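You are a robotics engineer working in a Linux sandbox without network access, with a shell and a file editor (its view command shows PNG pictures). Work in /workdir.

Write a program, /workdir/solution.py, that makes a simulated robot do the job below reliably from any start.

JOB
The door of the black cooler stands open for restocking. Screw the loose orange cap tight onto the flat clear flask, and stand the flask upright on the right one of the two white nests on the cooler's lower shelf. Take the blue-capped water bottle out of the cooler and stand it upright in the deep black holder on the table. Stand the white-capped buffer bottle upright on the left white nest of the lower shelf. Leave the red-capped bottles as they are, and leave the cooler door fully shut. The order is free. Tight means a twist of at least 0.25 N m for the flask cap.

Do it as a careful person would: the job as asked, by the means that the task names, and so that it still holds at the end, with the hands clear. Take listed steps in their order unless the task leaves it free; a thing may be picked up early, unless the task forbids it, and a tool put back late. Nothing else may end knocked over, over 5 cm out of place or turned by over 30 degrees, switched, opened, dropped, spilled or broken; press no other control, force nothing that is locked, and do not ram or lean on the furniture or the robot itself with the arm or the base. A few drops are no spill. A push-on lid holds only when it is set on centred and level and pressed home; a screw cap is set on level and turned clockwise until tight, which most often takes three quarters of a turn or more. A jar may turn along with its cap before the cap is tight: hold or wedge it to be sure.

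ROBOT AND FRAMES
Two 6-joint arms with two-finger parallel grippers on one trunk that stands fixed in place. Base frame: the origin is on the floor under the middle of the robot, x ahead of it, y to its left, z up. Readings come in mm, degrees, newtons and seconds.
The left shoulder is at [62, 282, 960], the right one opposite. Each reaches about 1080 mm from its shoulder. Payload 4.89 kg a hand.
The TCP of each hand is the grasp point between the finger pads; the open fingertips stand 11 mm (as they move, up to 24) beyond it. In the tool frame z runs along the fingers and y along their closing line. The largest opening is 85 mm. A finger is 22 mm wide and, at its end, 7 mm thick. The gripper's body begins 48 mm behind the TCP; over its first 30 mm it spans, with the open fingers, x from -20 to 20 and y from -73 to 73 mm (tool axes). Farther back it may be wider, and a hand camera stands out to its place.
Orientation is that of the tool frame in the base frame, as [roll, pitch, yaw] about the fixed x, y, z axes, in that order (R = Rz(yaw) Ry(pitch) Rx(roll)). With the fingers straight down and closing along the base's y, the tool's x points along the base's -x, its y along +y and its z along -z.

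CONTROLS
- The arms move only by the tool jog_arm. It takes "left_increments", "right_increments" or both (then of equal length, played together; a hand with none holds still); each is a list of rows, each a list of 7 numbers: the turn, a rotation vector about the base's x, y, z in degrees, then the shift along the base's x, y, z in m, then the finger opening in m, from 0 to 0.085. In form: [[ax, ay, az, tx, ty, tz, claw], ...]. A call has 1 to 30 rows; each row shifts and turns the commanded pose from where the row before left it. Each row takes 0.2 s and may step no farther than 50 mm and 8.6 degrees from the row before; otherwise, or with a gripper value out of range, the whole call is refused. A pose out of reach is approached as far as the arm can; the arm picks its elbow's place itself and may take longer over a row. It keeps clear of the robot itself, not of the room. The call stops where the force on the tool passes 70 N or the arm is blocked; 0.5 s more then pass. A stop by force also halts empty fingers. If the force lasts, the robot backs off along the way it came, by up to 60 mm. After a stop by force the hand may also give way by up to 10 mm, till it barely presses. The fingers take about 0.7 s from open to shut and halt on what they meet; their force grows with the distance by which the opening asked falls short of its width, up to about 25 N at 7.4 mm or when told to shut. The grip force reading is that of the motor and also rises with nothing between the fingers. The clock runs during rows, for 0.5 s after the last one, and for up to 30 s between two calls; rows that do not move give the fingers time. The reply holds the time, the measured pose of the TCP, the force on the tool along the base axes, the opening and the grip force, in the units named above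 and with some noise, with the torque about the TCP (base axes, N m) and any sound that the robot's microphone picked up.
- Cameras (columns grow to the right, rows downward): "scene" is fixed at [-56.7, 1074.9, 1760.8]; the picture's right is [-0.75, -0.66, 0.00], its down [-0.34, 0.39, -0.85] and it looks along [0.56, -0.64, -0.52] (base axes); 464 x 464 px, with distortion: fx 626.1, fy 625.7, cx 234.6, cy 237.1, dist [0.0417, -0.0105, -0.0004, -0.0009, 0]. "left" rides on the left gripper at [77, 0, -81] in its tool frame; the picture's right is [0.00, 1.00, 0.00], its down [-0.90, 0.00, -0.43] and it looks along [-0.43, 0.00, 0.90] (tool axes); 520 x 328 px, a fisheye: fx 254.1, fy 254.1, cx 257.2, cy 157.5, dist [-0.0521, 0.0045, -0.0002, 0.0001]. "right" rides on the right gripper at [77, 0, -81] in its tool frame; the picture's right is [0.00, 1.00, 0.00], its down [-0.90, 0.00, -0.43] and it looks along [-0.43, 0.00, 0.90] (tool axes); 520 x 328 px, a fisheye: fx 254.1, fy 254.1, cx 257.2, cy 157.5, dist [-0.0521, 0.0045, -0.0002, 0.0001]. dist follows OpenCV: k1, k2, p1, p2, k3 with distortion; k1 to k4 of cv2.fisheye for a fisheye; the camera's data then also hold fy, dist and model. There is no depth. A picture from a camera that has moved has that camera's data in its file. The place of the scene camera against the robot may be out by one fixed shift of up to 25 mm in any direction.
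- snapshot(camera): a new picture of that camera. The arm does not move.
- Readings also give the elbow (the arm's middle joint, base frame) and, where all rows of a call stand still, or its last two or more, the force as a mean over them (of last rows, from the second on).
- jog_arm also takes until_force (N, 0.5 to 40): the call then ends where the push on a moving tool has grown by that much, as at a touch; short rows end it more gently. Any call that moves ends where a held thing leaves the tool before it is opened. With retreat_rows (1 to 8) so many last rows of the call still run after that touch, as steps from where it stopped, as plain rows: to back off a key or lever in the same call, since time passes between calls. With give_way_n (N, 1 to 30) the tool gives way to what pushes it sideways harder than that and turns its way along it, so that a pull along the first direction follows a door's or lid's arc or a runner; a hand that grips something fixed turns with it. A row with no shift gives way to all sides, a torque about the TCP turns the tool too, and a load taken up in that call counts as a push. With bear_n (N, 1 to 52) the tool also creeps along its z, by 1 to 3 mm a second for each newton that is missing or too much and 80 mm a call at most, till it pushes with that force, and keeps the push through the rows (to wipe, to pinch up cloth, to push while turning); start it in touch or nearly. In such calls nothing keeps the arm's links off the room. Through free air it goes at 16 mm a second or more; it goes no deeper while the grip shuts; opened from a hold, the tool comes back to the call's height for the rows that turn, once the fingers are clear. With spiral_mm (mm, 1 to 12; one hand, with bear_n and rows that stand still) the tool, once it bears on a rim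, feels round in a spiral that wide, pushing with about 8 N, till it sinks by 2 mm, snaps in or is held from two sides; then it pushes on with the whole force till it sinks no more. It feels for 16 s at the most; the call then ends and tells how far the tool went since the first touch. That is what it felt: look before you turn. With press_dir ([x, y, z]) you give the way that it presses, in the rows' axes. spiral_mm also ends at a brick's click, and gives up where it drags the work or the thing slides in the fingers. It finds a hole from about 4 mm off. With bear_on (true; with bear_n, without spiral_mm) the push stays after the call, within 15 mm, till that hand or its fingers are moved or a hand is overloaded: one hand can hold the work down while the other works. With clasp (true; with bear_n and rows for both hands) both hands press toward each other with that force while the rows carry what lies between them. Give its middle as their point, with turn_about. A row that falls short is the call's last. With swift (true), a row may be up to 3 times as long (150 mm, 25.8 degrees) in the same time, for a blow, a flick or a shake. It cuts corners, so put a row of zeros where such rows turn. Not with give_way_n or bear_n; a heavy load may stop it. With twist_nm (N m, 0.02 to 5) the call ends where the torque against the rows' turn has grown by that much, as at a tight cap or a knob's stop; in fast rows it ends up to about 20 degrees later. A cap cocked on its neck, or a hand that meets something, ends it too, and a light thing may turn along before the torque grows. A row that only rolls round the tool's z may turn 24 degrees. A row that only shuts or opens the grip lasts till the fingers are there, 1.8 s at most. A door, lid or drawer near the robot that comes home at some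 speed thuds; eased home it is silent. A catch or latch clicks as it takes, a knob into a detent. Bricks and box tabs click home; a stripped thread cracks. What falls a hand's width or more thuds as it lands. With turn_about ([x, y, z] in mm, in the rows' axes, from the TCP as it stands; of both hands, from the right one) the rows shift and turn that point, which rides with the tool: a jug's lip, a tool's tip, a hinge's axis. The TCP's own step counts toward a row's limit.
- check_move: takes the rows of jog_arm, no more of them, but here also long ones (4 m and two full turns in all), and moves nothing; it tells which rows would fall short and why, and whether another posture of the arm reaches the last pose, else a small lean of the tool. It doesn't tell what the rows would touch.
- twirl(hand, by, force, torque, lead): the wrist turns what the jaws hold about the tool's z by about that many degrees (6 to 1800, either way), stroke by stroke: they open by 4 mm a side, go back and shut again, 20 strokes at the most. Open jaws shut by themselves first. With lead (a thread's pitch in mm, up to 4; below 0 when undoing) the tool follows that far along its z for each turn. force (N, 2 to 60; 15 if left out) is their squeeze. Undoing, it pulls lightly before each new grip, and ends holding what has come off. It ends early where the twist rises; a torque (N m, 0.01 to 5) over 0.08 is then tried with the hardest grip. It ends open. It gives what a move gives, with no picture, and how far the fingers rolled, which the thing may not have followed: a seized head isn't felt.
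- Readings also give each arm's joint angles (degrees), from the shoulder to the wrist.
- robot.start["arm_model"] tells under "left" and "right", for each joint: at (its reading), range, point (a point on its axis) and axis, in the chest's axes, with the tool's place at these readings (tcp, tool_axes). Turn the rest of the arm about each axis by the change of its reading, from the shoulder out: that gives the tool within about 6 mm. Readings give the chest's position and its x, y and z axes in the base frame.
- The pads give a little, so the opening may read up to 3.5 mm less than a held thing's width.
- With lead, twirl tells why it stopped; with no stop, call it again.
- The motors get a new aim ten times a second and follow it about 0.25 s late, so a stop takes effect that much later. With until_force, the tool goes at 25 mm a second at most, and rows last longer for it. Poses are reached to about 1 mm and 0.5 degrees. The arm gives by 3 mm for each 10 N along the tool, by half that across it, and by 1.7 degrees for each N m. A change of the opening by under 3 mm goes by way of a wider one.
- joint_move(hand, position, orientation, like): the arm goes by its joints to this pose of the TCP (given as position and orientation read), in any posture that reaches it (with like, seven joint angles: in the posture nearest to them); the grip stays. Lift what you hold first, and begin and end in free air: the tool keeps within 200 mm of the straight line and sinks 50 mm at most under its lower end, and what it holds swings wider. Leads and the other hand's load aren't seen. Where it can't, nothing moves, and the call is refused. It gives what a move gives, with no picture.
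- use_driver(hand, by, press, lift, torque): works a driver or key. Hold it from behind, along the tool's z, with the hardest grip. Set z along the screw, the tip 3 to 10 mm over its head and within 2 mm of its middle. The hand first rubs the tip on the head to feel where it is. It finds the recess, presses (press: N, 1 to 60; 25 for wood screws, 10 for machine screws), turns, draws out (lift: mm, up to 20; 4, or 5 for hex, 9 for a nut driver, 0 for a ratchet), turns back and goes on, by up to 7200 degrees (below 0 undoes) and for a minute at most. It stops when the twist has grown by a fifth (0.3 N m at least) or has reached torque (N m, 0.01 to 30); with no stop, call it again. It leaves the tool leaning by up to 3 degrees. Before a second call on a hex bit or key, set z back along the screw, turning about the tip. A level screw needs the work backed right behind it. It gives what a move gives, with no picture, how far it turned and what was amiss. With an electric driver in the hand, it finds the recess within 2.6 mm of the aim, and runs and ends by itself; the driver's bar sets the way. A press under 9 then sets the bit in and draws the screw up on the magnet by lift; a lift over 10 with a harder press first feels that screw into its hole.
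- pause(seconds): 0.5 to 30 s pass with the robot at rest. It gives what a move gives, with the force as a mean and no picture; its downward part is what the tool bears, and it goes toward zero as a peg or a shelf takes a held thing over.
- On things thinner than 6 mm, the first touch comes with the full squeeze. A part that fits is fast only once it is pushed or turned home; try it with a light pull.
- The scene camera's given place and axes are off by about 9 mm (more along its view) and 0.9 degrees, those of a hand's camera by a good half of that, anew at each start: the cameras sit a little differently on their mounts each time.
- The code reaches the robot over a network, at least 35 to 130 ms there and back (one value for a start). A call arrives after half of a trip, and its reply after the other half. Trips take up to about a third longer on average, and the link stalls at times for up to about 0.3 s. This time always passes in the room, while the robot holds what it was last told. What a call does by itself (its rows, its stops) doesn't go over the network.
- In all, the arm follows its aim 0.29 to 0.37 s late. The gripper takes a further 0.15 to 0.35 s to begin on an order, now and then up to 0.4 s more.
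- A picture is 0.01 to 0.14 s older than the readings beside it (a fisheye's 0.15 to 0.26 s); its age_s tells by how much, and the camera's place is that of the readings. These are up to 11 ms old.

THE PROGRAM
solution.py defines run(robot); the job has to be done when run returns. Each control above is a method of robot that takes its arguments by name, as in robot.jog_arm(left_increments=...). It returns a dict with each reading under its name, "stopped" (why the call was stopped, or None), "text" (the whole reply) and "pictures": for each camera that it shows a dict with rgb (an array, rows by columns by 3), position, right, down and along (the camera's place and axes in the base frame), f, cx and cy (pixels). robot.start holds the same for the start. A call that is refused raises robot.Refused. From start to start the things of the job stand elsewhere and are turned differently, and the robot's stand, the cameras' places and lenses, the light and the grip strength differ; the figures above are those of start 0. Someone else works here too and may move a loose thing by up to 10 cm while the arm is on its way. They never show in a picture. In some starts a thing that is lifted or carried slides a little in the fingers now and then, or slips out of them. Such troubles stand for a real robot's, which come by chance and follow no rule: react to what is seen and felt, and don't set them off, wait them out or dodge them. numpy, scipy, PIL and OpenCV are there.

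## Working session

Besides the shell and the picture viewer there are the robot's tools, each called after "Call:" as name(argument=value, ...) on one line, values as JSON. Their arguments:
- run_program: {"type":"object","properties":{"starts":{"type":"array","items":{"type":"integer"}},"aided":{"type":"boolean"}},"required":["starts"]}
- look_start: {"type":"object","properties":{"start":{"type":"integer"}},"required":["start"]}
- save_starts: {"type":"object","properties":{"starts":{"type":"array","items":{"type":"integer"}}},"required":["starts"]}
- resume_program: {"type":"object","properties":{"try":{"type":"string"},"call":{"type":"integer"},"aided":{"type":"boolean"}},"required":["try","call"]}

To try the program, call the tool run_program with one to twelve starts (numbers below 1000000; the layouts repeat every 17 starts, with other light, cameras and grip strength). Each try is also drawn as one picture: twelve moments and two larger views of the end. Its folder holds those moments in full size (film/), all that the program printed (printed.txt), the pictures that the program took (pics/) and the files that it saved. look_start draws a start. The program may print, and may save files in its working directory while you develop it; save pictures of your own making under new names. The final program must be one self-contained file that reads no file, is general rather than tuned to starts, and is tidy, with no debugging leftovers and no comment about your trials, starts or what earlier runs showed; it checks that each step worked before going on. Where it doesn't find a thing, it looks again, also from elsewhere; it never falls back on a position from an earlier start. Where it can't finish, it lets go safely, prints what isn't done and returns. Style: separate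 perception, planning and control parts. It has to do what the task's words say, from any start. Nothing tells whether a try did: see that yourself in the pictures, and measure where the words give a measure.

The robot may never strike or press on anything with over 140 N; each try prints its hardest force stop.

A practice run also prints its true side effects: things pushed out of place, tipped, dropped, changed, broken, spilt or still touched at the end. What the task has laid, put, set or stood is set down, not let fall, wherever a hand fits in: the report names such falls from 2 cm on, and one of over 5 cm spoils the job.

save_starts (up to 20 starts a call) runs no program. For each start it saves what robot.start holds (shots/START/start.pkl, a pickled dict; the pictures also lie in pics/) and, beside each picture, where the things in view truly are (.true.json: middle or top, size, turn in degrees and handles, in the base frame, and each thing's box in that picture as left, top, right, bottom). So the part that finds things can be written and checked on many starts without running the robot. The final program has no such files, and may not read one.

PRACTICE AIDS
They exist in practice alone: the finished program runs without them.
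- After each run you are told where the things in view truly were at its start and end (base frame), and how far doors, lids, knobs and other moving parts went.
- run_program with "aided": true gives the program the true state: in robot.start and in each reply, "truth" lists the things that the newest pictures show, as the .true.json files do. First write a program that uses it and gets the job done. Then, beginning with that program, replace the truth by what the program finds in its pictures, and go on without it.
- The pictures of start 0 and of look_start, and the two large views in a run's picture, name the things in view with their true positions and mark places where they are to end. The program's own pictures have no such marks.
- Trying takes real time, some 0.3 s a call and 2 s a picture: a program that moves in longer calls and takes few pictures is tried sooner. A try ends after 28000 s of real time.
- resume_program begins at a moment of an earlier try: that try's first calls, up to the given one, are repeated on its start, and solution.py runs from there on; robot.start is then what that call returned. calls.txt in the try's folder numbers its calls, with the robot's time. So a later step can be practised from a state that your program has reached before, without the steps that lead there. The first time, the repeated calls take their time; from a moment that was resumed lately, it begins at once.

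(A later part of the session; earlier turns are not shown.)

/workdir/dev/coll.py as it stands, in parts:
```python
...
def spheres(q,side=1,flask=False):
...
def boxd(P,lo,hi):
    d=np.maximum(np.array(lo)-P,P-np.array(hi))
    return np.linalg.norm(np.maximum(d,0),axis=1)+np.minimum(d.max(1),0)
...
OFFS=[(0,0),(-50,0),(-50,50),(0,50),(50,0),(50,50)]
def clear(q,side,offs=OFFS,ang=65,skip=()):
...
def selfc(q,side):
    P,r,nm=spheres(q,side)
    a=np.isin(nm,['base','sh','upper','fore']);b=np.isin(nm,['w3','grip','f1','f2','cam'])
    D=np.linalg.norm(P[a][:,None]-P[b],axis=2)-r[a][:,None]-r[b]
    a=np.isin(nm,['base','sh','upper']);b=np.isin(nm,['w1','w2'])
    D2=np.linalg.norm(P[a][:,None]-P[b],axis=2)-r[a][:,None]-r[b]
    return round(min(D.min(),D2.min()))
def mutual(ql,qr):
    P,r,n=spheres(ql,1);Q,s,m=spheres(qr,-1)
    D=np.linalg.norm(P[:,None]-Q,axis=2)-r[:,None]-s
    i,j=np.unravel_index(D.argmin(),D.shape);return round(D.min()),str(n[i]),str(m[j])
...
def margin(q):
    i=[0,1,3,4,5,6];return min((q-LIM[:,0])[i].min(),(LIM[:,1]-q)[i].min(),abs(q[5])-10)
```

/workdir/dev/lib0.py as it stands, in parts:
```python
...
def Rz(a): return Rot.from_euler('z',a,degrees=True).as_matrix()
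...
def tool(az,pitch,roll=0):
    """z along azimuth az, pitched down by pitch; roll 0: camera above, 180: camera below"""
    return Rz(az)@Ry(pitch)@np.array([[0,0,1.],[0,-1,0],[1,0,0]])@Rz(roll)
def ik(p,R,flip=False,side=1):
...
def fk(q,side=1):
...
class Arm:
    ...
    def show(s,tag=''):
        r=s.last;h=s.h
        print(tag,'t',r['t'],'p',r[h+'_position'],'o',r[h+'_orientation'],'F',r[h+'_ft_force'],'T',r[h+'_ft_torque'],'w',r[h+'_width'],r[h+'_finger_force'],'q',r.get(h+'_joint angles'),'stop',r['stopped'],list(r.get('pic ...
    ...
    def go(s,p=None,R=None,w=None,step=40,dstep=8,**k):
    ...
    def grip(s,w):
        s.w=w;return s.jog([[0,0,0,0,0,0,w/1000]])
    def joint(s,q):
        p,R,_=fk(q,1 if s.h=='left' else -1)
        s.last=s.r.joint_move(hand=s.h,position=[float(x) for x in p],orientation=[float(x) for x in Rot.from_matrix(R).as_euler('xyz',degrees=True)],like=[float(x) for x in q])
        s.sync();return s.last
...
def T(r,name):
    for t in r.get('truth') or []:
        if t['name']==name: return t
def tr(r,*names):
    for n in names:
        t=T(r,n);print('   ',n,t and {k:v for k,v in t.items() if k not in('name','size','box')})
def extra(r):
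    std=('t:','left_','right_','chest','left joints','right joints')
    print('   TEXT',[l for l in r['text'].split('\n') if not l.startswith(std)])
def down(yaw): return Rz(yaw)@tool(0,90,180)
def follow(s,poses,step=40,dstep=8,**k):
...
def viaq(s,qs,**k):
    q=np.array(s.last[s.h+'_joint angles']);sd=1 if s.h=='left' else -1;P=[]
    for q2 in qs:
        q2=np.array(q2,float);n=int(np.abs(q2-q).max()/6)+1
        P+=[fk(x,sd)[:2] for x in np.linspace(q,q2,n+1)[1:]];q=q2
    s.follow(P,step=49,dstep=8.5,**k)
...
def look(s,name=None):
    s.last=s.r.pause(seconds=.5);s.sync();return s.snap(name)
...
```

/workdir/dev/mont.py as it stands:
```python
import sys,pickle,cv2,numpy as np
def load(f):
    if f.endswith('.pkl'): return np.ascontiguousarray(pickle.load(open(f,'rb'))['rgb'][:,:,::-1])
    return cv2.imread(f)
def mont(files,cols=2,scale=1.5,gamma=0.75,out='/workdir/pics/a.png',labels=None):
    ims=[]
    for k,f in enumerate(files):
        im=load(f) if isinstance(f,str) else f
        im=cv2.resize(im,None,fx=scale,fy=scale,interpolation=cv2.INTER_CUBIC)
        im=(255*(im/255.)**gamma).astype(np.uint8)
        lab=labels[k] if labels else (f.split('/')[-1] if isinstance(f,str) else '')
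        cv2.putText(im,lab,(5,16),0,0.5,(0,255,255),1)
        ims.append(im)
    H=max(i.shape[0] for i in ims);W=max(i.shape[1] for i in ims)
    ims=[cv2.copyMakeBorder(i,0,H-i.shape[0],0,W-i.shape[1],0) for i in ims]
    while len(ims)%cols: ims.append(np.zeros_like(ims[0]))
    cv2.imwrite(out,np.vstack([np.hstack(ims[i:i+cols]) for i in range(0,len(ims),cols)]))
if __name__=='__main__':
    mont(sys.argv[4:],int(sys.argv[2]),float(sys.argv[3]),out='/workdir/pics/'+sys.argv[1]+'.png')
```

View /workdir/pics/a.png

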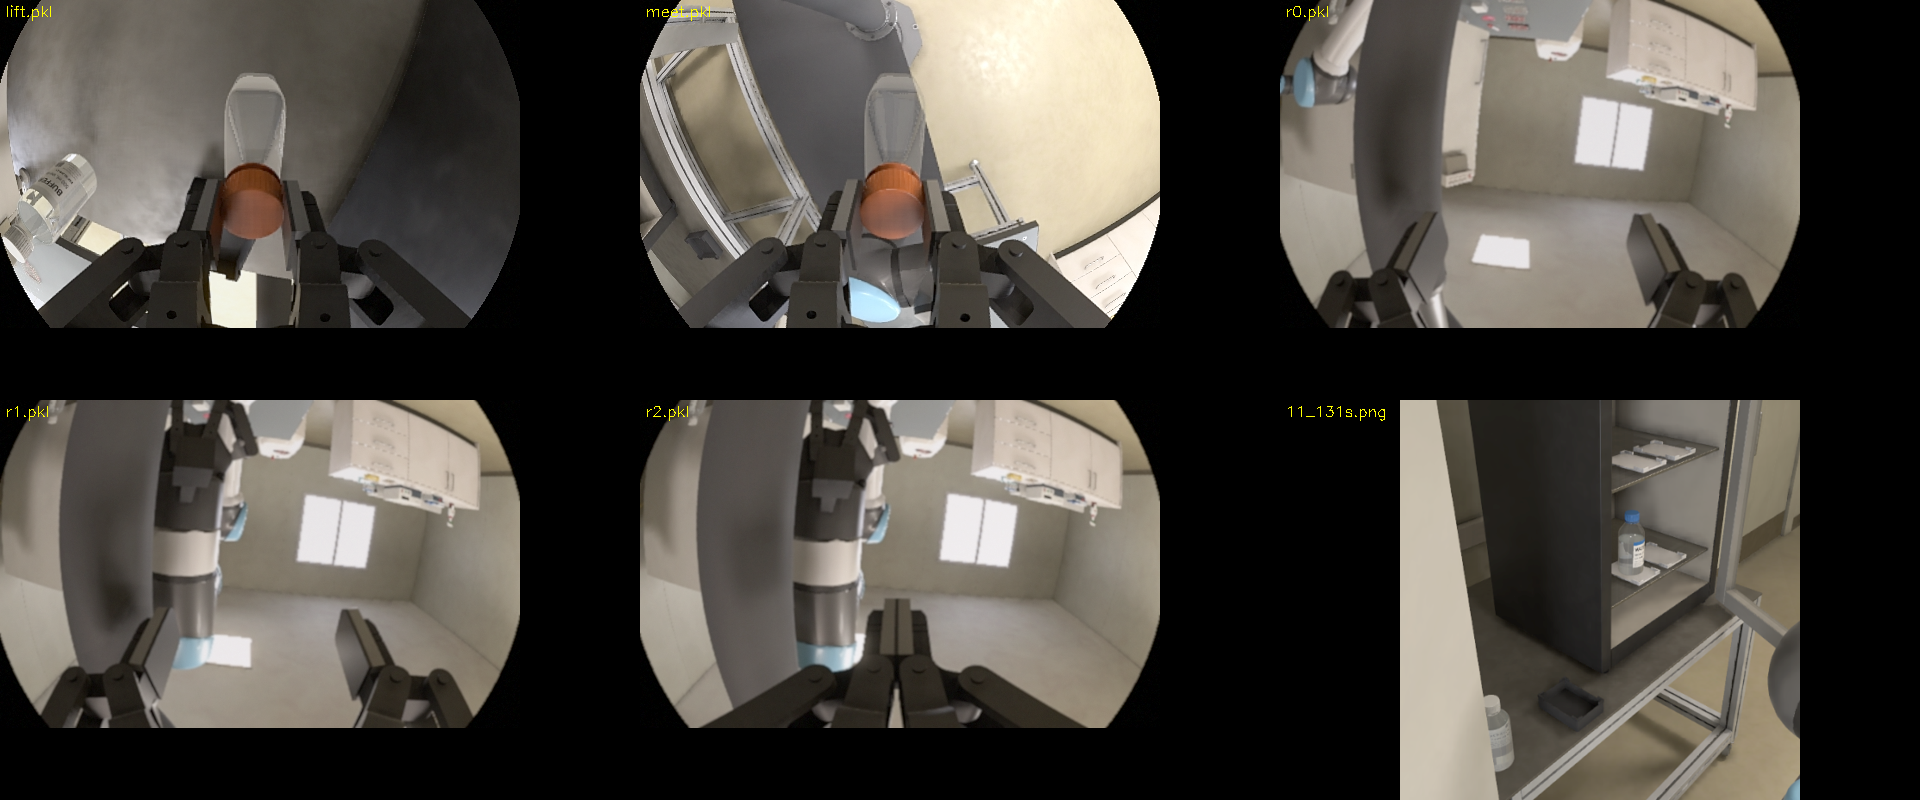

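```bash
cd /workdir/dev; cat >> cam0.py <<'E'
def rays(p,uv):
    uv=np.atleast_2d(np.array(uv,float));m=(uv-[p['cx'],p['cy']])/[p['f'],p['fy']];t=np.linalg.norm(m,axis=1);th=t.copy();d=p['dist']
    for _ in range(8): th=t/(1+d[0]*th**2+d[1]*th**4+d[2]*th**6+d[3]*th**8)
    c=np.column_stack([m/t[:,None]*np.sin(th)[:,None],np.cos(th)])
    return c@np.array([p['right'],p['down'],p['along']])
E
python3 - <<'E'
from cam0 import *
from mont import mont
R='../runs/007_start0/'
for k,pts in (('r0',[(76,130),(162,130)]),('r1',[(60,130),(155,130)]),('r2',[(57,130),(156,130)])):
    p=pickle.load(open(R+k+'.pkl','rb'));r=rays(p,pts);print(p['position'],np.degrees(np.arctan2(r[:,1],r[:,0])),r[:,2])
p=pickle.load(open(R+'meet.pkl','rb'));r=rays(p,[(210,15),(255,20),(232,38),(110,150),(300,160)]);print(p['position'],p['position']+r*((797-p['position'][2])/r[:,2:]))
mont([R+'meet.pkl','../shots/6/pics/000_scene.png'],2,1.6)
E
```

```text
[-155.3 -128.8 1296.7] [50.1574875  70.63768257] [0.12150805 0.11937229]
[-158.2 -118.1 1287.2] [45.62830511 68.47419497] [0.12827433 0.13209423]
[-157.8 -113.8 1278.8] [44.31560474 68.1487998 ] [0.1281678  0.13598896]
[-114.3   56.4 1244.7] [[ -52.99806503  -27.41436775  797.        ]
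 [-123.13984685    9.13551422  797.        ]
 [ -75.33248775   27.54144032  797.        ]
 [ 260.54248122  138.71145475  797.        ]
 [-124.36616666  289.10866     797.        ]]
```

View /workdir/pics/a.png

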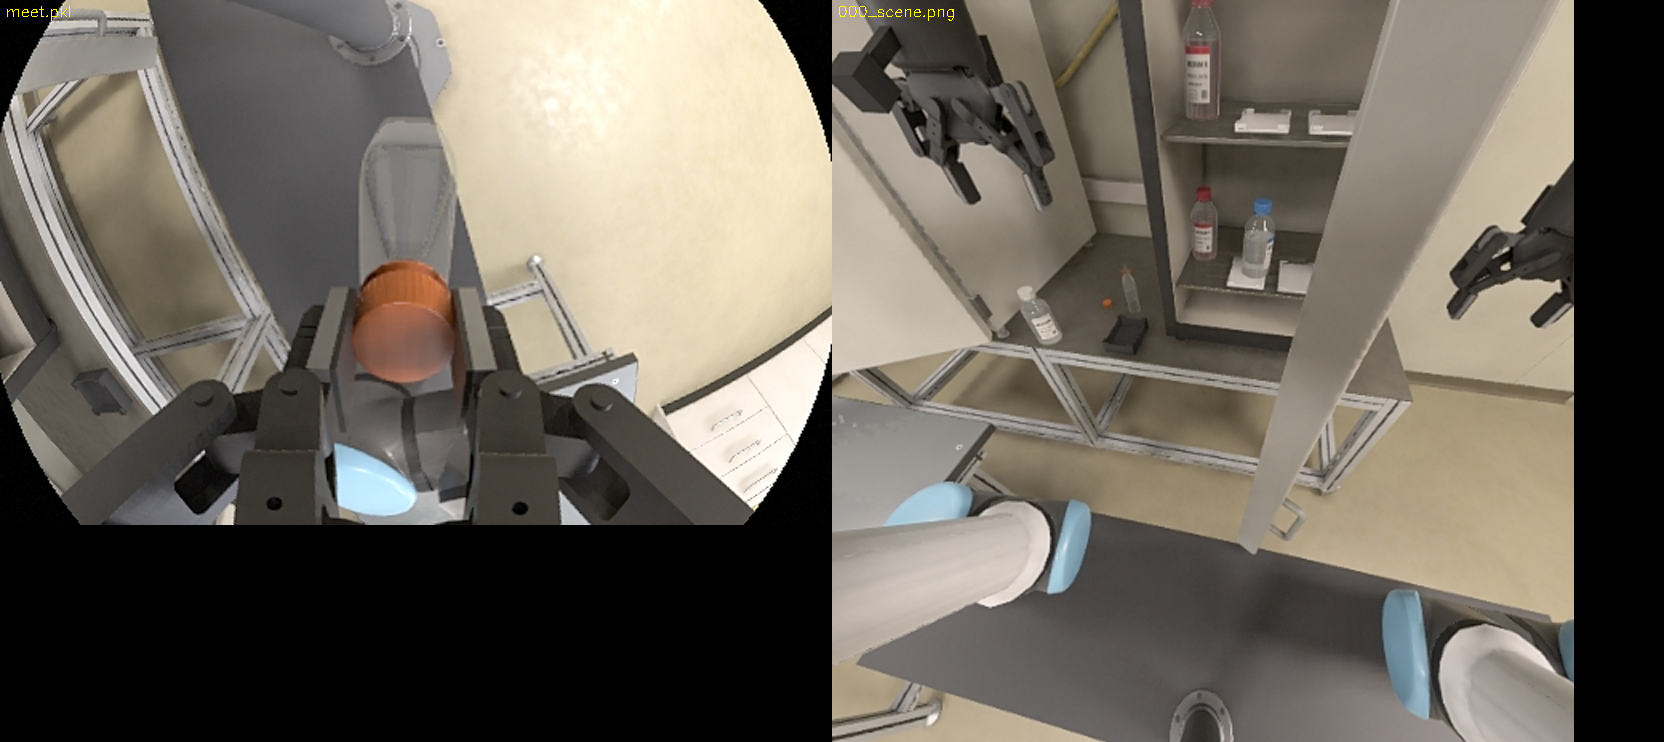

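```bash
cd /workdir/dev; cat >> coll.py <<'E'
def mast(q,side):
    P,r,nm=spheres(q,side)
    d=np.minimum(np.hypot(np.hypot(P[:,0]+80,P[:,1]),np.maximum(P[:,2]-1500,0))-30,boxd(P,(-110,-70,1420),(40,70,1530)))-r
    i=d.argmin();return round(d[i]),'mast',str(nm[i])
def path(qs,side,ang=65,offs=OFFS):
    for a,b in zip(qs[:-1],qs[1:]):
        Q=np.linspace(a,b,25)
        print('  ',np.round(b),fk(b,side)[0],min(clear(q,side,offs,ang) for q in Q),min(mast(q,side) for q in Q),min(selfc(q,side) for q in Q),round(min(margin(q) for q in Q)))
E
cat > s2.py <<'E'
from coll import *
import itertools
offs=[(-50,0),(-50,50),(0,50),(50,50)]
out=[]
for x,y,z in itertools.product(range(-350,201,50),range(0,351,50),(900,980,1060)):
    ql=ik((x,y,z+105),down(0))
    if ql is None: continue
    ql[6]=0
    if margin(ql)<8: continue
    cl=min(clear(ql,1,offs),mast(ql,1));sl=selfc(ql,1)
    if cl[0]<30 or np.hypot(x+80,y)<160: continue
    for az,(flip,roll) in itertools.product(range(30,166,15),((0,180),(1,0))):
        qr=ik((x,y,z),tool(az,0,roll),flip,-1)
        if qr is None or margin(qr)<8: continue
        m=mast(qr,-1)
        if m[0]<15: continue
        cr=min(clear(qr,-1,offs),m)
        out.append((min(cl[0],cr[0]),(x,y,z),az,flip,cl,cr,sl,selfc(qr,-1),ql.round(),qr.round()))
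out=[o for o in out if o[6]>10 and o[7]>10]
out.sort(key=lambda o:-o[0])
for f in (0,1):
  for o in [o for o in out if o[3]==f][:6]: print(*o)
print('front')
for o in [o for o in out if o[1][0]>-80][:8]: print(*o)
E
python3 s2.py
```

```text
85 (-350, 150, 900) 75 0 (88, 'mast', 'w1') (85, 'mast', 'elbow') 76 18 [131.   1.   0. 110. 111.  90.   0.] [131.  64.   0.  88. 242. 146.   0.]
85 (-350, 150, 980) 75 0 (85, 'mast', 'w1') (94, 'mast', 'elbow') 76 18 [131.  -2.   0. 101.  98.  90.   0.] [131.  55.   0.  92. 236. 146.   0.]
75 (-350, 200, 1060) 75 0 (75, 'mast', 'w1') (82, 'mast', 'fore') 76 25 [135.  -6.   0.  93.  86.  90.   0.] [128.  49.   0.  87. 225. 143.   0.]
75 (-300, 150, 980) 75 0 (78, 'mast', 'w1') (75, 'beam', 'w1') 76 26 [126.  -8.   0. 106.  98.  90.   0.] [127.  52.   0.  99. 241. 142.   0.]
72 (-350, 200, 980) 75 0 (107, 'mast', 'w1') (72, 'mast', 'elbow') 76 25 [135.  -6.   0. 104.  98.  90.   0.] [128.  57.   0.  85. 232. 143.   0.]
66 (-350, 150, 980) 90 0 (85, 'mast', 'w1') (66, 'beam', 'w1') 76 41 [131.  -2.   0. 101.  98.  90.   0.] [127.  51.   0. 102. 243. 127.   0.]
88 (-350, 150, 900) 75 1 (88, 'mast', 'w1') (104, 'mast', 'fore') 76 18 [131.   1.   0. 110. 111.  90.   0.] [ 131.   42.    0.   92.   45. -146.   -0.]
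85 (-350, 150, 980) 75 1 (85, 'mast', 'w1') (104, 'mast', 'fore') 76 18 [131.  -2.   0. 101.  98.  90.   0.] [ 131.   35.    0.   90.   35. -146.   -0.]
82 (-350, 200, 900) 75 1 (120, 'mast', 'w1') (82, 'mast', 'fore') 76 25 [135.  -3.   0. 113. 111.  90.   0.] [ 128.   45.    0.   86.   41. -143.   -0.]
82 (-350, 200, 980) 75 1 (107, 'mast', 'w1') (82, 'mast', 'fore') 76 25 [135.  -6.   0. 104.  98.  90.   0.] [ 128.   39.    0.   84.   33. -143.   -0.]
75 (-350, 200, 1060) 75 1 (75, 'mast', 'w1') (82, 'mast', 'fore') 76 25 [135.  -6.   0.  93.  86.  90.   0.] [ 128.   34.    0.   80.   23. -143.   -0.]
75 (-300, 150, 900) 75 1 (79, 'mast', 'w1') (75, 'mast', 'fore') 76 27 [126.  -5.   0. 115. 110.  90.   0.] [ 127.   38.    0.  100.   48. -142.   -0.]
front
17 (0, 300, 980) 60 1 (197, 'mast', 'sh') (17, 'mast', 'w3') 46 58 [ 29. -72.   0. 125.  53.  90.   0.] [  95.   31.    0.   98.   39. -125.   -0.]
17 (0, 300, 1060) 60 1 (188, 'mast', 'w3') (17, 'mast', 'w3') 76 58 [ 29. -64.   0. 112.  48.  90.   0.] [  95.   25.    0.   93.   28. -125.   -0.]
9 (0, 300, 1060) 60 0 (188, 'mast', 'w3') (9, 'door', 'elbow', (-50, 0)) 76 49 [ 29. -64.   0. 112.  48.  90.   0.] [ 95.  43.   0. 100. 233. 125.   0.]
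3 (50, 100, 980) 75 1 (38, 'mast', 'w3') (3, 'door', 'w1', (-50, 0)) 76 76 [ 67. -28.   0. 119.  91.  90.   0.] [ 77.   2.   0. 139.  51. -92.  -0.]
-1 (50, 100, 980) 90 1 (38, 'mast', 'w3') (-1, 'door', 'w3', (-50, 50)) 76 70 [ 67. -28.   0. 119.  91.  90.   0.] [ 63.  -0.   0. 141.  51. -63.   0.]
-12 (100, 100, 980) 75 1 (57, 'mast', 'w3') (-12, 'door', 'w3', (-50, 50)) 76 75 [ 58. -28.   0. 119.  91.  90.   0.] [ 67.   1.   0. 140.  51. -82.   0.]
-14 (150, 300, 980) 30 1 (165, 'mast', 'upper') (-14, 'door', 'fore', (-50, 50)) 63 13 [-10. -64.   0. 127.  63.  90.   0.] [  89.   39.    0.   84.   33. -149.   -0.]
-14 (150, 300, 1060) 30 1 (165, 'mast', 'upper') (-14, 'door', 'fore', (-50, 50)) 76 13 [-10. -57.   0. 114.  56.  90.   0.] [  89.   34.    0.   79.   23. -149.   -0.]
```

```bash
cd /workdir/dev; python3 - <<'E'
from coll import *
offs=[(-50,0),(-50,50),(0,50),(50,50)]
M=np.array([-340,180,1020.]);H=tool(80,0,180)
qr=ik(M,H,0,-1);qp=ik(M-90*H[:,2],H,0,-1)
path([np.array([-10,-48,0,108,60,90,-10]),np.array([138,-48,0,108,60,90,0]),np.array([138,0,0,110,170,120,0]),qp,qr],-1,offs=offs)
ql=ik(M+[0,0,105],down(-130));print(ql,mutual(ql,qr))
path([ik((500,430,1150),down(0)),ik((270,290,1200),down(0)),np.array([145,-44,0,114,70,90,0]),ik(M+[0,60,120],down(-130)),ql],1,offs=offs)
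u=lambda a:np.array([-np.sin(np.radians(a)),np.cos(np.radians(a)),0])
for o in offs:
    ang=75;n=np.array([-u(ang)[1],u(ang)[0],0]);R=tool(15+ang*.35,25,180);p=np.array([666+o[0],-341+o[1],1270])+548*u(ang)+2*n-24*R[:,2]
    q=ik(p,R,0,-1);path([np.array([q[0],-48,0,108,60,90,0]),q],-1,offs=[o])
E
cat > ex6.py <<'E'
def rel(L,name,tag):
    t=T(L.last,name)
    print(tag,name,'t',L.last['t'],'w',L.last['left_width'],'Fz',L.last['left_ft_force'][2],'rel',t and np.round(np.array(t['centre'])-L.p),t and t['tilt'],L.last['stopped'])
def run(robot):
    L=Arm(robot,'left');Rr=Arm(robot,'right');S=robot.start
    N=np.array(T(S,'lower left cooler nest')['top']);off=N-[800,0,1015]
    L.go((400,400,1250),down(0))
    for q in ([-30,-35,0,115,40,25,0],[-30,-35,0,115,15,-25,0],ik((480,330,1200),tool(0,25),1)):
        L.joint(q)
    L.show()
    def carry(name,az,dest,az2,mid):
        b=np.array(T(S,name)['centre']);R=tool(az,10);g=b+[0,0,12]
        L.follow(mid[0]+[(g-130*R[:,2],R)]);d=L.look(name[:3]);b2=np.array(T(d,name)['centre'])
        if np.abs(b2-b).max()>1: print('MOVED',name,b2-b);g=b2+[0,0,12];L.go(g-130*R[:,2])
        L.go(g-2*R[:,2],R,step=20);L.grip(0);rel(L,name,'grip')
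        R2=tool(az2,10)
        for i,(p,Rm) in enumerate([(g+[0,0,mid[2]],R),(g+[0,0,mid[2]]-170*Rz(az)[:,0],R)]+mid[1]+[(dest+[0,0,100+mid[3]]-170*Rz(az2)[:,0],R2),(dest+[0,0,100+mid[3]],R2)]):
            L.go(p,Rm,step=30);rel(L,name,i)
            if L.last['left_width']<20:
                extra(L.last);d=L.look('lost');tr(d,name);return False
        d=L.look(name[:3]+'held')
        L.go(dest+[0,0,112]);L.go(dest+[0,0,85],step=3,until_force=4);rel(L,name,'down');L.grip(85);L.go(L.p-130*R2[:,2],step=25);d=L.look();tr(d,name)
        return True
    h=np.array(T(S,'deep plate holder seat')['top'])
    ok=carry('sterile water bottle',-10,h,0,([(off+[520,100,1150],tool(-10,10))],[(off+[560,330,1120],tool(0,10))],25,65))
    if ok: ok=carry('buffer bottle',5,N,-10,([(off+[500,400,1000],tool(0,10))],[(off+[530,500,1120],tool(0,10)),(off+[530,150,1140],tool(-10,10))],60,25))
    L.follow([(off+[520,100,1200],tool(-10,10)),((450,480,1200),tool(0,10))])
    def push(ang):
        u=np.array([-np.sin(np.radians(ang)),np.cos(np.radians(ang)),0]);n=np.array([-u[1],u[0],0])
        R=tool(15+ang*.35,25,180);return np.array([666,-341,1270])+off+548*u+2*n-24*R[:,2],R
    q=ik(*push(75),0,-1)
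    Rr.go((300,-450,1230),w=0);Rr.viaq([[-10,-48,0,108,60,90,-10],[q[0],-48,0,108,60,90,0],q]);Rr.show()
    for a in ([72,69,66,63,60],[55,50,45,40,35],[30,25,20,15,10,8],[7,6,5]):
        Rr.follow([push(x) for x in a],step=15);print(a[-1],Rr.p-push(a[-1])[0],Rr.last['right_ft_force'],T(Rr.last,'cooler door')['now']);extra(Rr.last)
    Rr.follow([push(x) for x in (3,1,-1,-2)],step=3,until_force=12);print(Rr.p-push(0)[0],Rr.last['right_ft_force'],T(Rr.last,'cooler door')['now']);extra(Rr.last)
    Rr.go(Rr.p-[100,0,0]);Rr.look('shut')
E
cat lib0.py ex6.py > ../solution.py
```

```text
   [138 -48   0 108  60  90   0] [-121.5 -436.8 1198.4] (62, 'door', 'grip', (-50, 0)) (126, 'mast', 'w2') 76 32
   [138   0   0 110 170 120   0] [-394.5  -28.3 1232.7] (205, 'door', 'w1', (-50, 0)) (132, 'mast', 'w1') 63 32
   [135.  46.   0. 102. 238. 145.   0.] [-355.6   91.4 1020. ] (137, 'beam', 'w1') (126, 'mast', 'elbow') 22 25
   [127.  50.   0.  94. 234. 137.   0.] [-340.  180. 1020.] (117, 'beam', 'w1') (75, 'mast', 'fore') 22 25
[132.3  -6.1   0.   98.3  92.3  90.    2.3] (70, 'f2', 'grip')
   [ -1. -37.   0. 106.  68.  90.  -1.] [ 270.  290. 1200.] (154, 'cl', 'grip', (-50, 50)) (115, 'mast', 'elbow') 76 58
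   [145 -44   0 114  70  90   0] [-158.7  430.5 1157.8] (146, 'door', 'grip', (-50, 50)) (74, 'mast', 'w2') 76 25
   [138. -10.   0. 100.  89.  90.   8.] [-340.  240. 1140.] (239, 'inc', 'elbow', (-50, 0)) (103, 'mast', 'w1') 76 25
   [132.  -6.   0.  98.  92.  90.   2.] [-340.  180. 1125.] (278, 'door', 'w1', (-50, 50)) (72, 'mast', 'w1') 76 32
   [105. -55.   0. 129. 117. 144.  41.] [  69.8 -215.4 1280.1] (80, 'door', 'f2', (-50, 0)) (156, 'mast', 'f2') 39 26
   [100. -48.   0. 129. 128. 141.  35.] [  69.8 -165.4 1280.1] (80, 'door', 'f2', (-50, 50)) (115, 'mast', 'f2') 42 29
   [ 72. -57.   0. 132. 137. 118.  14.] [ 119.8 -165.4 1280.1] (80, 'door', 'f2', (0, 50)) (123, 'mast', 'grip') 65 32
Traceback (most recent call last):
  File "<stdin>", line 11, in <module>
TypeError: 'NoneType' object is not subscriptable
```

Call:
run_program(starts=[0], aided=true)

```text
start 0: the program crashed; ended at 68 s after 43 calls; force stops 0; side effects: none; picture: runs/008_start0/film.png
truly, at the start (base frame, mm): culture flask middle [867.0, 376.0, 878.0], turned 23.0 degrees; lower right cooler nest top [800.0, -135.0, 1015.0], turned -90.0 degrees; sterile water bottle middle [800.0, 0.0, 1103.0], turned -90.0 degrees; deep plate holder seat top [690.0, 372.0, 806.0], turned -90.0 degrees; buffer bottle middle [697.0, 603.0, 888.0], turned 81.0 degrees; lower left cooler nest top [800.0, 0.0, 1015.0], turned -90.0 degrees; cooler door middle [408.0, -206.0, 1289.0], turned to 65.0 degrees (shut 0.0, open 120.0)
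truly, at the end (base frame, mm): culture flask middle [867.0, 376.0, 878.0], turned 23.0 degrees; lower right cooler nest top [800.0, -135.0, 1015.0], turned -90.0 degrees; sterile water bottle middle [692.0, 371.0, 894.0], turned -79.0 degrees; deep plate holder seat top [690.0, 372.0, 806.0], turned -90.0 degrees; buffer bottle middle [818.0, -4.0, 1103.0], turned 62.0 degrees; lower left cooler nest top [800.0, 0.0, 1015.0], turned -90.0 degrees; cooler door middle [408.0, -206.0, 1289.0], turned to 65.0 degrees (shut 0.0, open 120.0); bottle cap middle [692.0, 371.0, 975.0], turned -79.0 degrees
truly, parts that move: cooler door turns from 0 (shut) to 120 (open) degrees: 65 at the start, 65 to 65 on the way, 65 at the end
 t 7.6 p [479.8, 329.8, 1199.7] o [-179.9, -65.1, -0.1] F [-0.6, 0.6, -0.7] T [-0.01, -0.01, 0.0] w 85.0 0.0 q [-13.4, -24.0, 0.0, 107.6, -31.8, -77.8, -5.8] stop None []
grip sterile water bottle t 15.9 w 72.0 Fz -0.6 rel [  2.  -0. -13.] 0 None
0 sterile water bottle t 16.9 w 72.0 Fz -3.6 rel [  2.  -0. -13.] 1 None
1 sterile water bottle t 18.8 w 72.0 Fz -5.1 rel [  3.  -1. -14.] 0 None
2 sterile water bottle t 21.8 w 72.0 Fz -4.2 rel [  2.   0. -13.] 0 None
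3 sterile water bottle t 23.8 w 72.0 Fz -5.7 rel [  3.  -0. -13.] 0 None
4 sterile water bottle t 25.7 w 72.0 Fz -4.9 rel [  2.  -0. -13.] 1 None
down sterile water bottle t 29.9 w 72.0 Fz -2.5 rel [  2.   0. -13.] 1 stopped in row 7 (left hand): the force on the tool changed by as much as was asked; the commanded pose now lies on the row's line, as far along as the tool got
    sterile water bottle {'centre': [692.0, 371.0, 894.0], 'yaw': -79.0, 'tilt': 0, 'foot_top_z': [806.0, 982.0]}
grip buffer bottle t 42.4 w 71.0 Fz -0.9 rel [  2.   1. -13.] 0 None
0 buffer bottle t 43.5 w 71.0 Fz -5.9 rel [  2.   0. -19.] 2 None
1 buffer bottle t 45.5 w 71.0 Fz -5.7 rel [  2.   0. -20.] 2 None
2 buffer bottle t 47.7 w 71.0 Fz -6.1 rel [  3.  -0. -23.] 6 None
3 buffer bottle t 50.8 w 71.0 Fz -4.9 rel [  2.  -0. -23.] 7 None
4 buffer bottle t 52.8 w 71.0 Fz -6.3 rel [  2.  -1. -23.] 7 None
5 buffer bottle t 54.8 w 71.0 Fz -5.2 rel [  3.  -0. -24.] 7 None
down buffer bottle t 58.0 w 71.0 Fz -1.7 rel [  3.  -1. -23.] 7 stopped in row 3 (left hand): the force on the tool changed by as much as was asked; the commanded pose now lies on the row's line, as far along as the tool got
    buffer bottle {'centre': [818.0, -4.0, 1103.0], 'yaw': 62.0, 'tilt': 0, 'foot_top_z': [1015.0, 1191.0]}
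Traceback (most recent call last):
  File "solution.py", line 146, in run
    Rr.go((300,-450,1230),w=0);Rr.viaq([[-10,-48,0,108,60,90,-10],[q[0],-48,0,108,60,90,0],q]);Rr.show()
                                                                   ~^^^
TypeError: 'NoneType' object is not subscriptable
```

```bash
cd /workdir/dev; grep -v 'TEXT \[\]' ../runs/008_start0/printed.txt | cut -c1-200 | head -24
```

```text
 t 7.6 p [479.8, 329.8, 1199.7] o [-179.9, -65.1, -0.1] F [-0.6, 0.6, -0.7] T [-0.01, -0.01, 0.0] w 85.0 0.0 q [-13.4, -24.0, 0.0, 107.6, -31.8, -77.8, -5.8] stop None []
grip sterile water bottle t 15.9 w 72.0 Fz -0.6 rel [  2.  -0. -13.] 0 None
0 sterile water bottle t 16.9 w 72.0 Fz -3.6 rel [  2.  -0. -13.] 1 None
1 sterile water bottle t 18.8 w 72.0 Fz -5.1 rel [  3.  -1. -14.] 0 None
2 sterile water bottle t 21.8 w 72.0 Fz -4.2 rel [  2.   0. -13.] 0 None
3 sterile water bottle t 23.8 w 72.0 Fz -5.7 rel [  3.  -0. -13.] 0 None
4 sterile water bottle t 25.7 w 72.0 Fz -4.9 rel [  2.  -0. -13.] 1 None
down sterile water bottle t 29.9 w 72.0 Fz -2.5 rel [  2.   0. -13.] 1 stopped in row 7 (left hand): the force on the tool changed by as much as was asked; the commanded pose now lies on the row's lin
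    sterile water bottle {'centre': [692.0, 371.0, 894.0], 'yaw': -79.0, 'tilt': 0, 'foot_top_z': [806.0, 982.0]}
grip buffer bottle t 42.4 w 71.0 Fz -0.9 rel [  2.   1. -13.] 0 None
0 buffer bottle t 43.5 w 71.0 Fz -5.9 rel [  2.   0. -19.] 2 None
1 buffer bottle t 45.5 w 71.0 Fz -5.7 rel [  2.   0. -20.] 2 None
2 buffer bottle t 47.7 w 71.0 Fz -6.1 rel [  3.  -0. -23.] 6 None
3 buffer bottle t 50.8 w 71.0 Fz -4.9 rel [  2.  -0. -23.] 7 None
4 buffer bottle t 52.8 w 71.0 Fz -6.3 rel [  2.  -1. -23.] 7 None
5 buffer bottle t 54.8 w 71.0 Fz -5.2 rel [  3.  -0. -24.] 7 None
down buffer bottle t 58.0 w 71.0 Fz -1.7 rel [  3.  -1. -23.] 7 stopped in row 3 (left hand): the force on the tool changed by as much as was asked; the commanded pose now lies on the row's line, as f
    buffer bottle {'centre': [818.0, -4.0, 1103.0], 'yaw': 62.0, 'tilt': 0, 'foot_top_z': [1015.0, 1191.0]}
Traceback (most recent call last):
  File "solution.py", line 146, in run
```

```bash
cd /workdir; ls; ls dev; cat dev/lib0.py
```

```text
dev
pics
runs
shots
solution.py
start0
summ.py
c0.npy
cam0.py
coll.py
crop.py
ex1.py
ex2.py
ex3.py
ex4.py
ex5.py
ex6.py
fit0.py
kin0.py
lib0.py
mont.py
rect.py
s2.py
import numpy as np, pickle, time, os
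from scipy.spatial.transform import Rotation as Rot
np.set_printoptions(precision=1,suppress=True,linewidth=200)
def Rz(a): return Rot.from_euler('z',a,degrees=True).as_matrix()
def Ry(a): return Rot.from_euler('y',a,degrees=True).as_matrix()
def Rx(a): return Rot.from_euler('x',a,degrees=True).as_matrix()
def tool(az,pitch,roll=0):
    """z along azimuth az, pitched down by pitch; roll 0: camera above, 180: camera below"""
    return Rz(az)@Ry(pitch)@np.array([[0,0,1.],[0,-1,0],[1,0,0]])@Rz(roll)
def ik(p,R,flip=False,side=1):
    p=np.array(p,float);R=np.array(R)
    if side<0:
        M=np.diag([1,-1,1.]);p=M@p;R=M@R@M
    w=p-242*R[:,2]-np.array([60,420,960.])
    d=np.hypot(w[0],w[1])
    if d<134: return None
    az=np.degrees(np.arctan2(w[1],w[0])+np.arcsin(134/d))
    Rl=Rz(-az)@R;wl=Rz(-az)@w
    z=Rl[:,2]
    q5=np.degrees(np.arccos(np.clip(-z[1],-1,1)))*(-1 if flip else 1)
    s=np.sin(np.radians(q5))
    phi=np.degrees(np.arctan2(-z[0]/s,-z[2]/s))
    a=Ry(phi)[:,0]
    W=wl-100*a
    c=(W[0]**2+W[2]**2-425**2-392**2)/(2*425*392)
    if abs(c)>1: return None
    q3=np.arccos(c)
    q2=np.arctan2(W[0],W[2])-np.arctan2(392*np.sin(q3),425+392*np.cos(q3))
    q2,q3=np.degrees([q2,q3])
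    q4=(q2+q3-phi+76.5)%360-76.5
    R0=Ry(phi)@Rx(q5)@np.array([[-1,0,0],[0,0,-1],[0,-1,0.]])
    D=R0.T@Rl
    q6=-np.degrees(np.arctan2(D[1,0],D[0,0]))
    return np.array([-az,q2,0,q3,q4,q5,q6])
def fk(q,side=1):
    R1=Rz(-q[0]);phi=q[1]+q[3]-q[4];B=np.array([60,420,960.])
    E=Ry(q[1])[:,2]*425;W=E+Ry(q[1]+q[3])[:,2]*392
    W2=W+np.array([0,-134,0]);C=W2+100*Ry(phi)[:,0]
    R=R1@Ry(phi)@Rx(q[5])@np.array([[-1,0,0],[0,0,-1],[0,-1,0.]])@Rz(-q[6])
    pts=np.array([B+R1@x for x in (np.array([0,-138,0]),E+[0,-138,0],E+[0,-7,0],W+[0,-7,0],W2,C)])
    p=pts[-1]+242*R[:,2]
    if side<0:
        M=np.diag([1,-1,1.]);p=M@p;R=M@R@M;pts=pts@M
    return p,R,pts
class Arm:
    def __init__(s,robot,h):
        s.r=robot;s.h=h;s.last=robot.start;s.sync();s.w=min(85,robot.start[h+'_width']);s.n=0
    def sync(s):
        s.p=np.array(s.last[s.h+'_position'],float);s.R=Rot.from_euler('xyz',s.last[s.h+'_orientation'],degrees=True).as_matrix()
    def show(s,tag=''):
        r=s.last;h=s.h
        print(tag,'t',r['t'],'p',r[h+'_position'],'o',r[h+'_orientation'],'F',r[h+'_ft_force'],'T',r[h+'_ft_torque'],'w',r[h+'_width'],r[h+'_finger_force'],'q',r.get(h+'_joint angles'),'stop',r['stopped'],list(r.get('pictures',{}) or {}))
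    def jog(s,rows,**k):
        s.last=s.r.jog_arm(**{s.h+'_increments':[[float(x) for x in r] for r in rows]},**k)
        s.sync();return s.last
    def go(s,p=None,R=None,w=None,step=40,dstep=8,**k):
        p=s.p if p is None else np.array(p,float);R=s.R if R is None else R
        if w is not None: s.w=w
        while True:
            rv=Rot.from_matrix(R@s.R.T).as_rotvec(degrees=True);d=p-s.p
            n=int(max(1,np.ceil(np.linalg.norm(d)/step),np.ceil(np.linalg.norm(rv)/dstep)))
            s.jog([[*(rv/n),*(d/n/1000),s.w/1000]]*min(n,30),**k)
            if n<=30 or s.last['stopped']: break
        return s.last
    def grip(s,w):
        s.w=w;return s.jog([[0,0,0,0,0,0,w/1000]])
    def joint(s,q):
        p,R,_=fk(q,1 if s.h=='left' else -1)
        s.last=s.r.joint_move(hand=s.h,position=[float(x) for x in p],orientation=[float(x) for x in Rot.from_matrix(R).as_euler('xyz',degrees=True)],like=[float(x) for x in q])
        s.sync();return s.last
    def snap(s,name=None,cam=None):
        r=s.r.snapshot(camera=cam or s.h)
        d=dict(r['pictures'][cam or s.h]);d['tcp']=s.p.copy();d['R']=s.R.copy();d['truth']=r.get('truth');d['w']=s.last[s.h+'_width']
        if name: pickle.dump(d,open(name+'.pkl','wb'))
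        return d
def T(r,name):
    for t in r.get('truth') or []:
        if t['name']==name: return t
def tr(r,*names):
    for n in names:
        t=T(r,n);print('   ',n,t and {k:v for k,v in t.items() if k not in('name','size','box')})
def extra(r):
    std=('t:','left_','right_','chest','left joints','right joints')
    print('   TEXT',[l for l in r['text'].split('\n') if not l.startswith(std)])
def down(yaw): return Rz(yaw)@tool(0,90,180)
def follow(s,poses,step=40,dstep=8,**k):
    rows=[];p,R=s.p,s.R
    for p2,R2 in poses:
        p2=np.array(p2,float)
        rv=Rot.from_matrix(R2@R.T).as_rotvec(degrees=True);d=p2-p
        n=int(max(1,np.ceil(np.linalg.norm(d)/step),np.ceil(np.linalg.norm(rv)/dstep)))
        rows+=[[*(rv/n),*(d/n/1000),s.w/1000]]*n;p,R=p2,R2
    for i in range(0,len(rows),30):
        s.jog(rows[i:i+30],**k)
        if s.last['stopped']: print('STOP',s.last['stopped']);break
Arm.follow=follow
def viaq(s,qs,**k):
    q=np.array(s.last[s.h+'_joint angles']);sd=1 if s.h=='left' else -1;P=[]
    for q2 in qs:
        q2=np.array(q2,float);n=int(np.abs(q2-q).max()/6)+1
        P+=[fk(x,sd)[:2] for x in np.linspace(q,q2,n+1)[1:]];q=q2
    s.follow(P,step=49,dstep=8.5,**k)
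Arm.viaq=viaq
def fine(s,p,R,tol=0.25,n=4):
    for i in range(n):
        s.last=s.r.pause(seconds=.5);s.sync()
        e=np.array(p)-s.p;a=Rot.from_matrix(R@s.R.T).as_rotvec(degrees=True)
        print('   fine',np.round(e,2).tolist(),np.round(a,2).tolist())
        if np.linalg.norm(e[:2])<tol: break
        s.go(p,R)
Arm.fine=fine
def look(s,name=None):
    s.last=s.r.pause(seconds=.5);s.sync();return s.snap(name)
Arm.look=look
```

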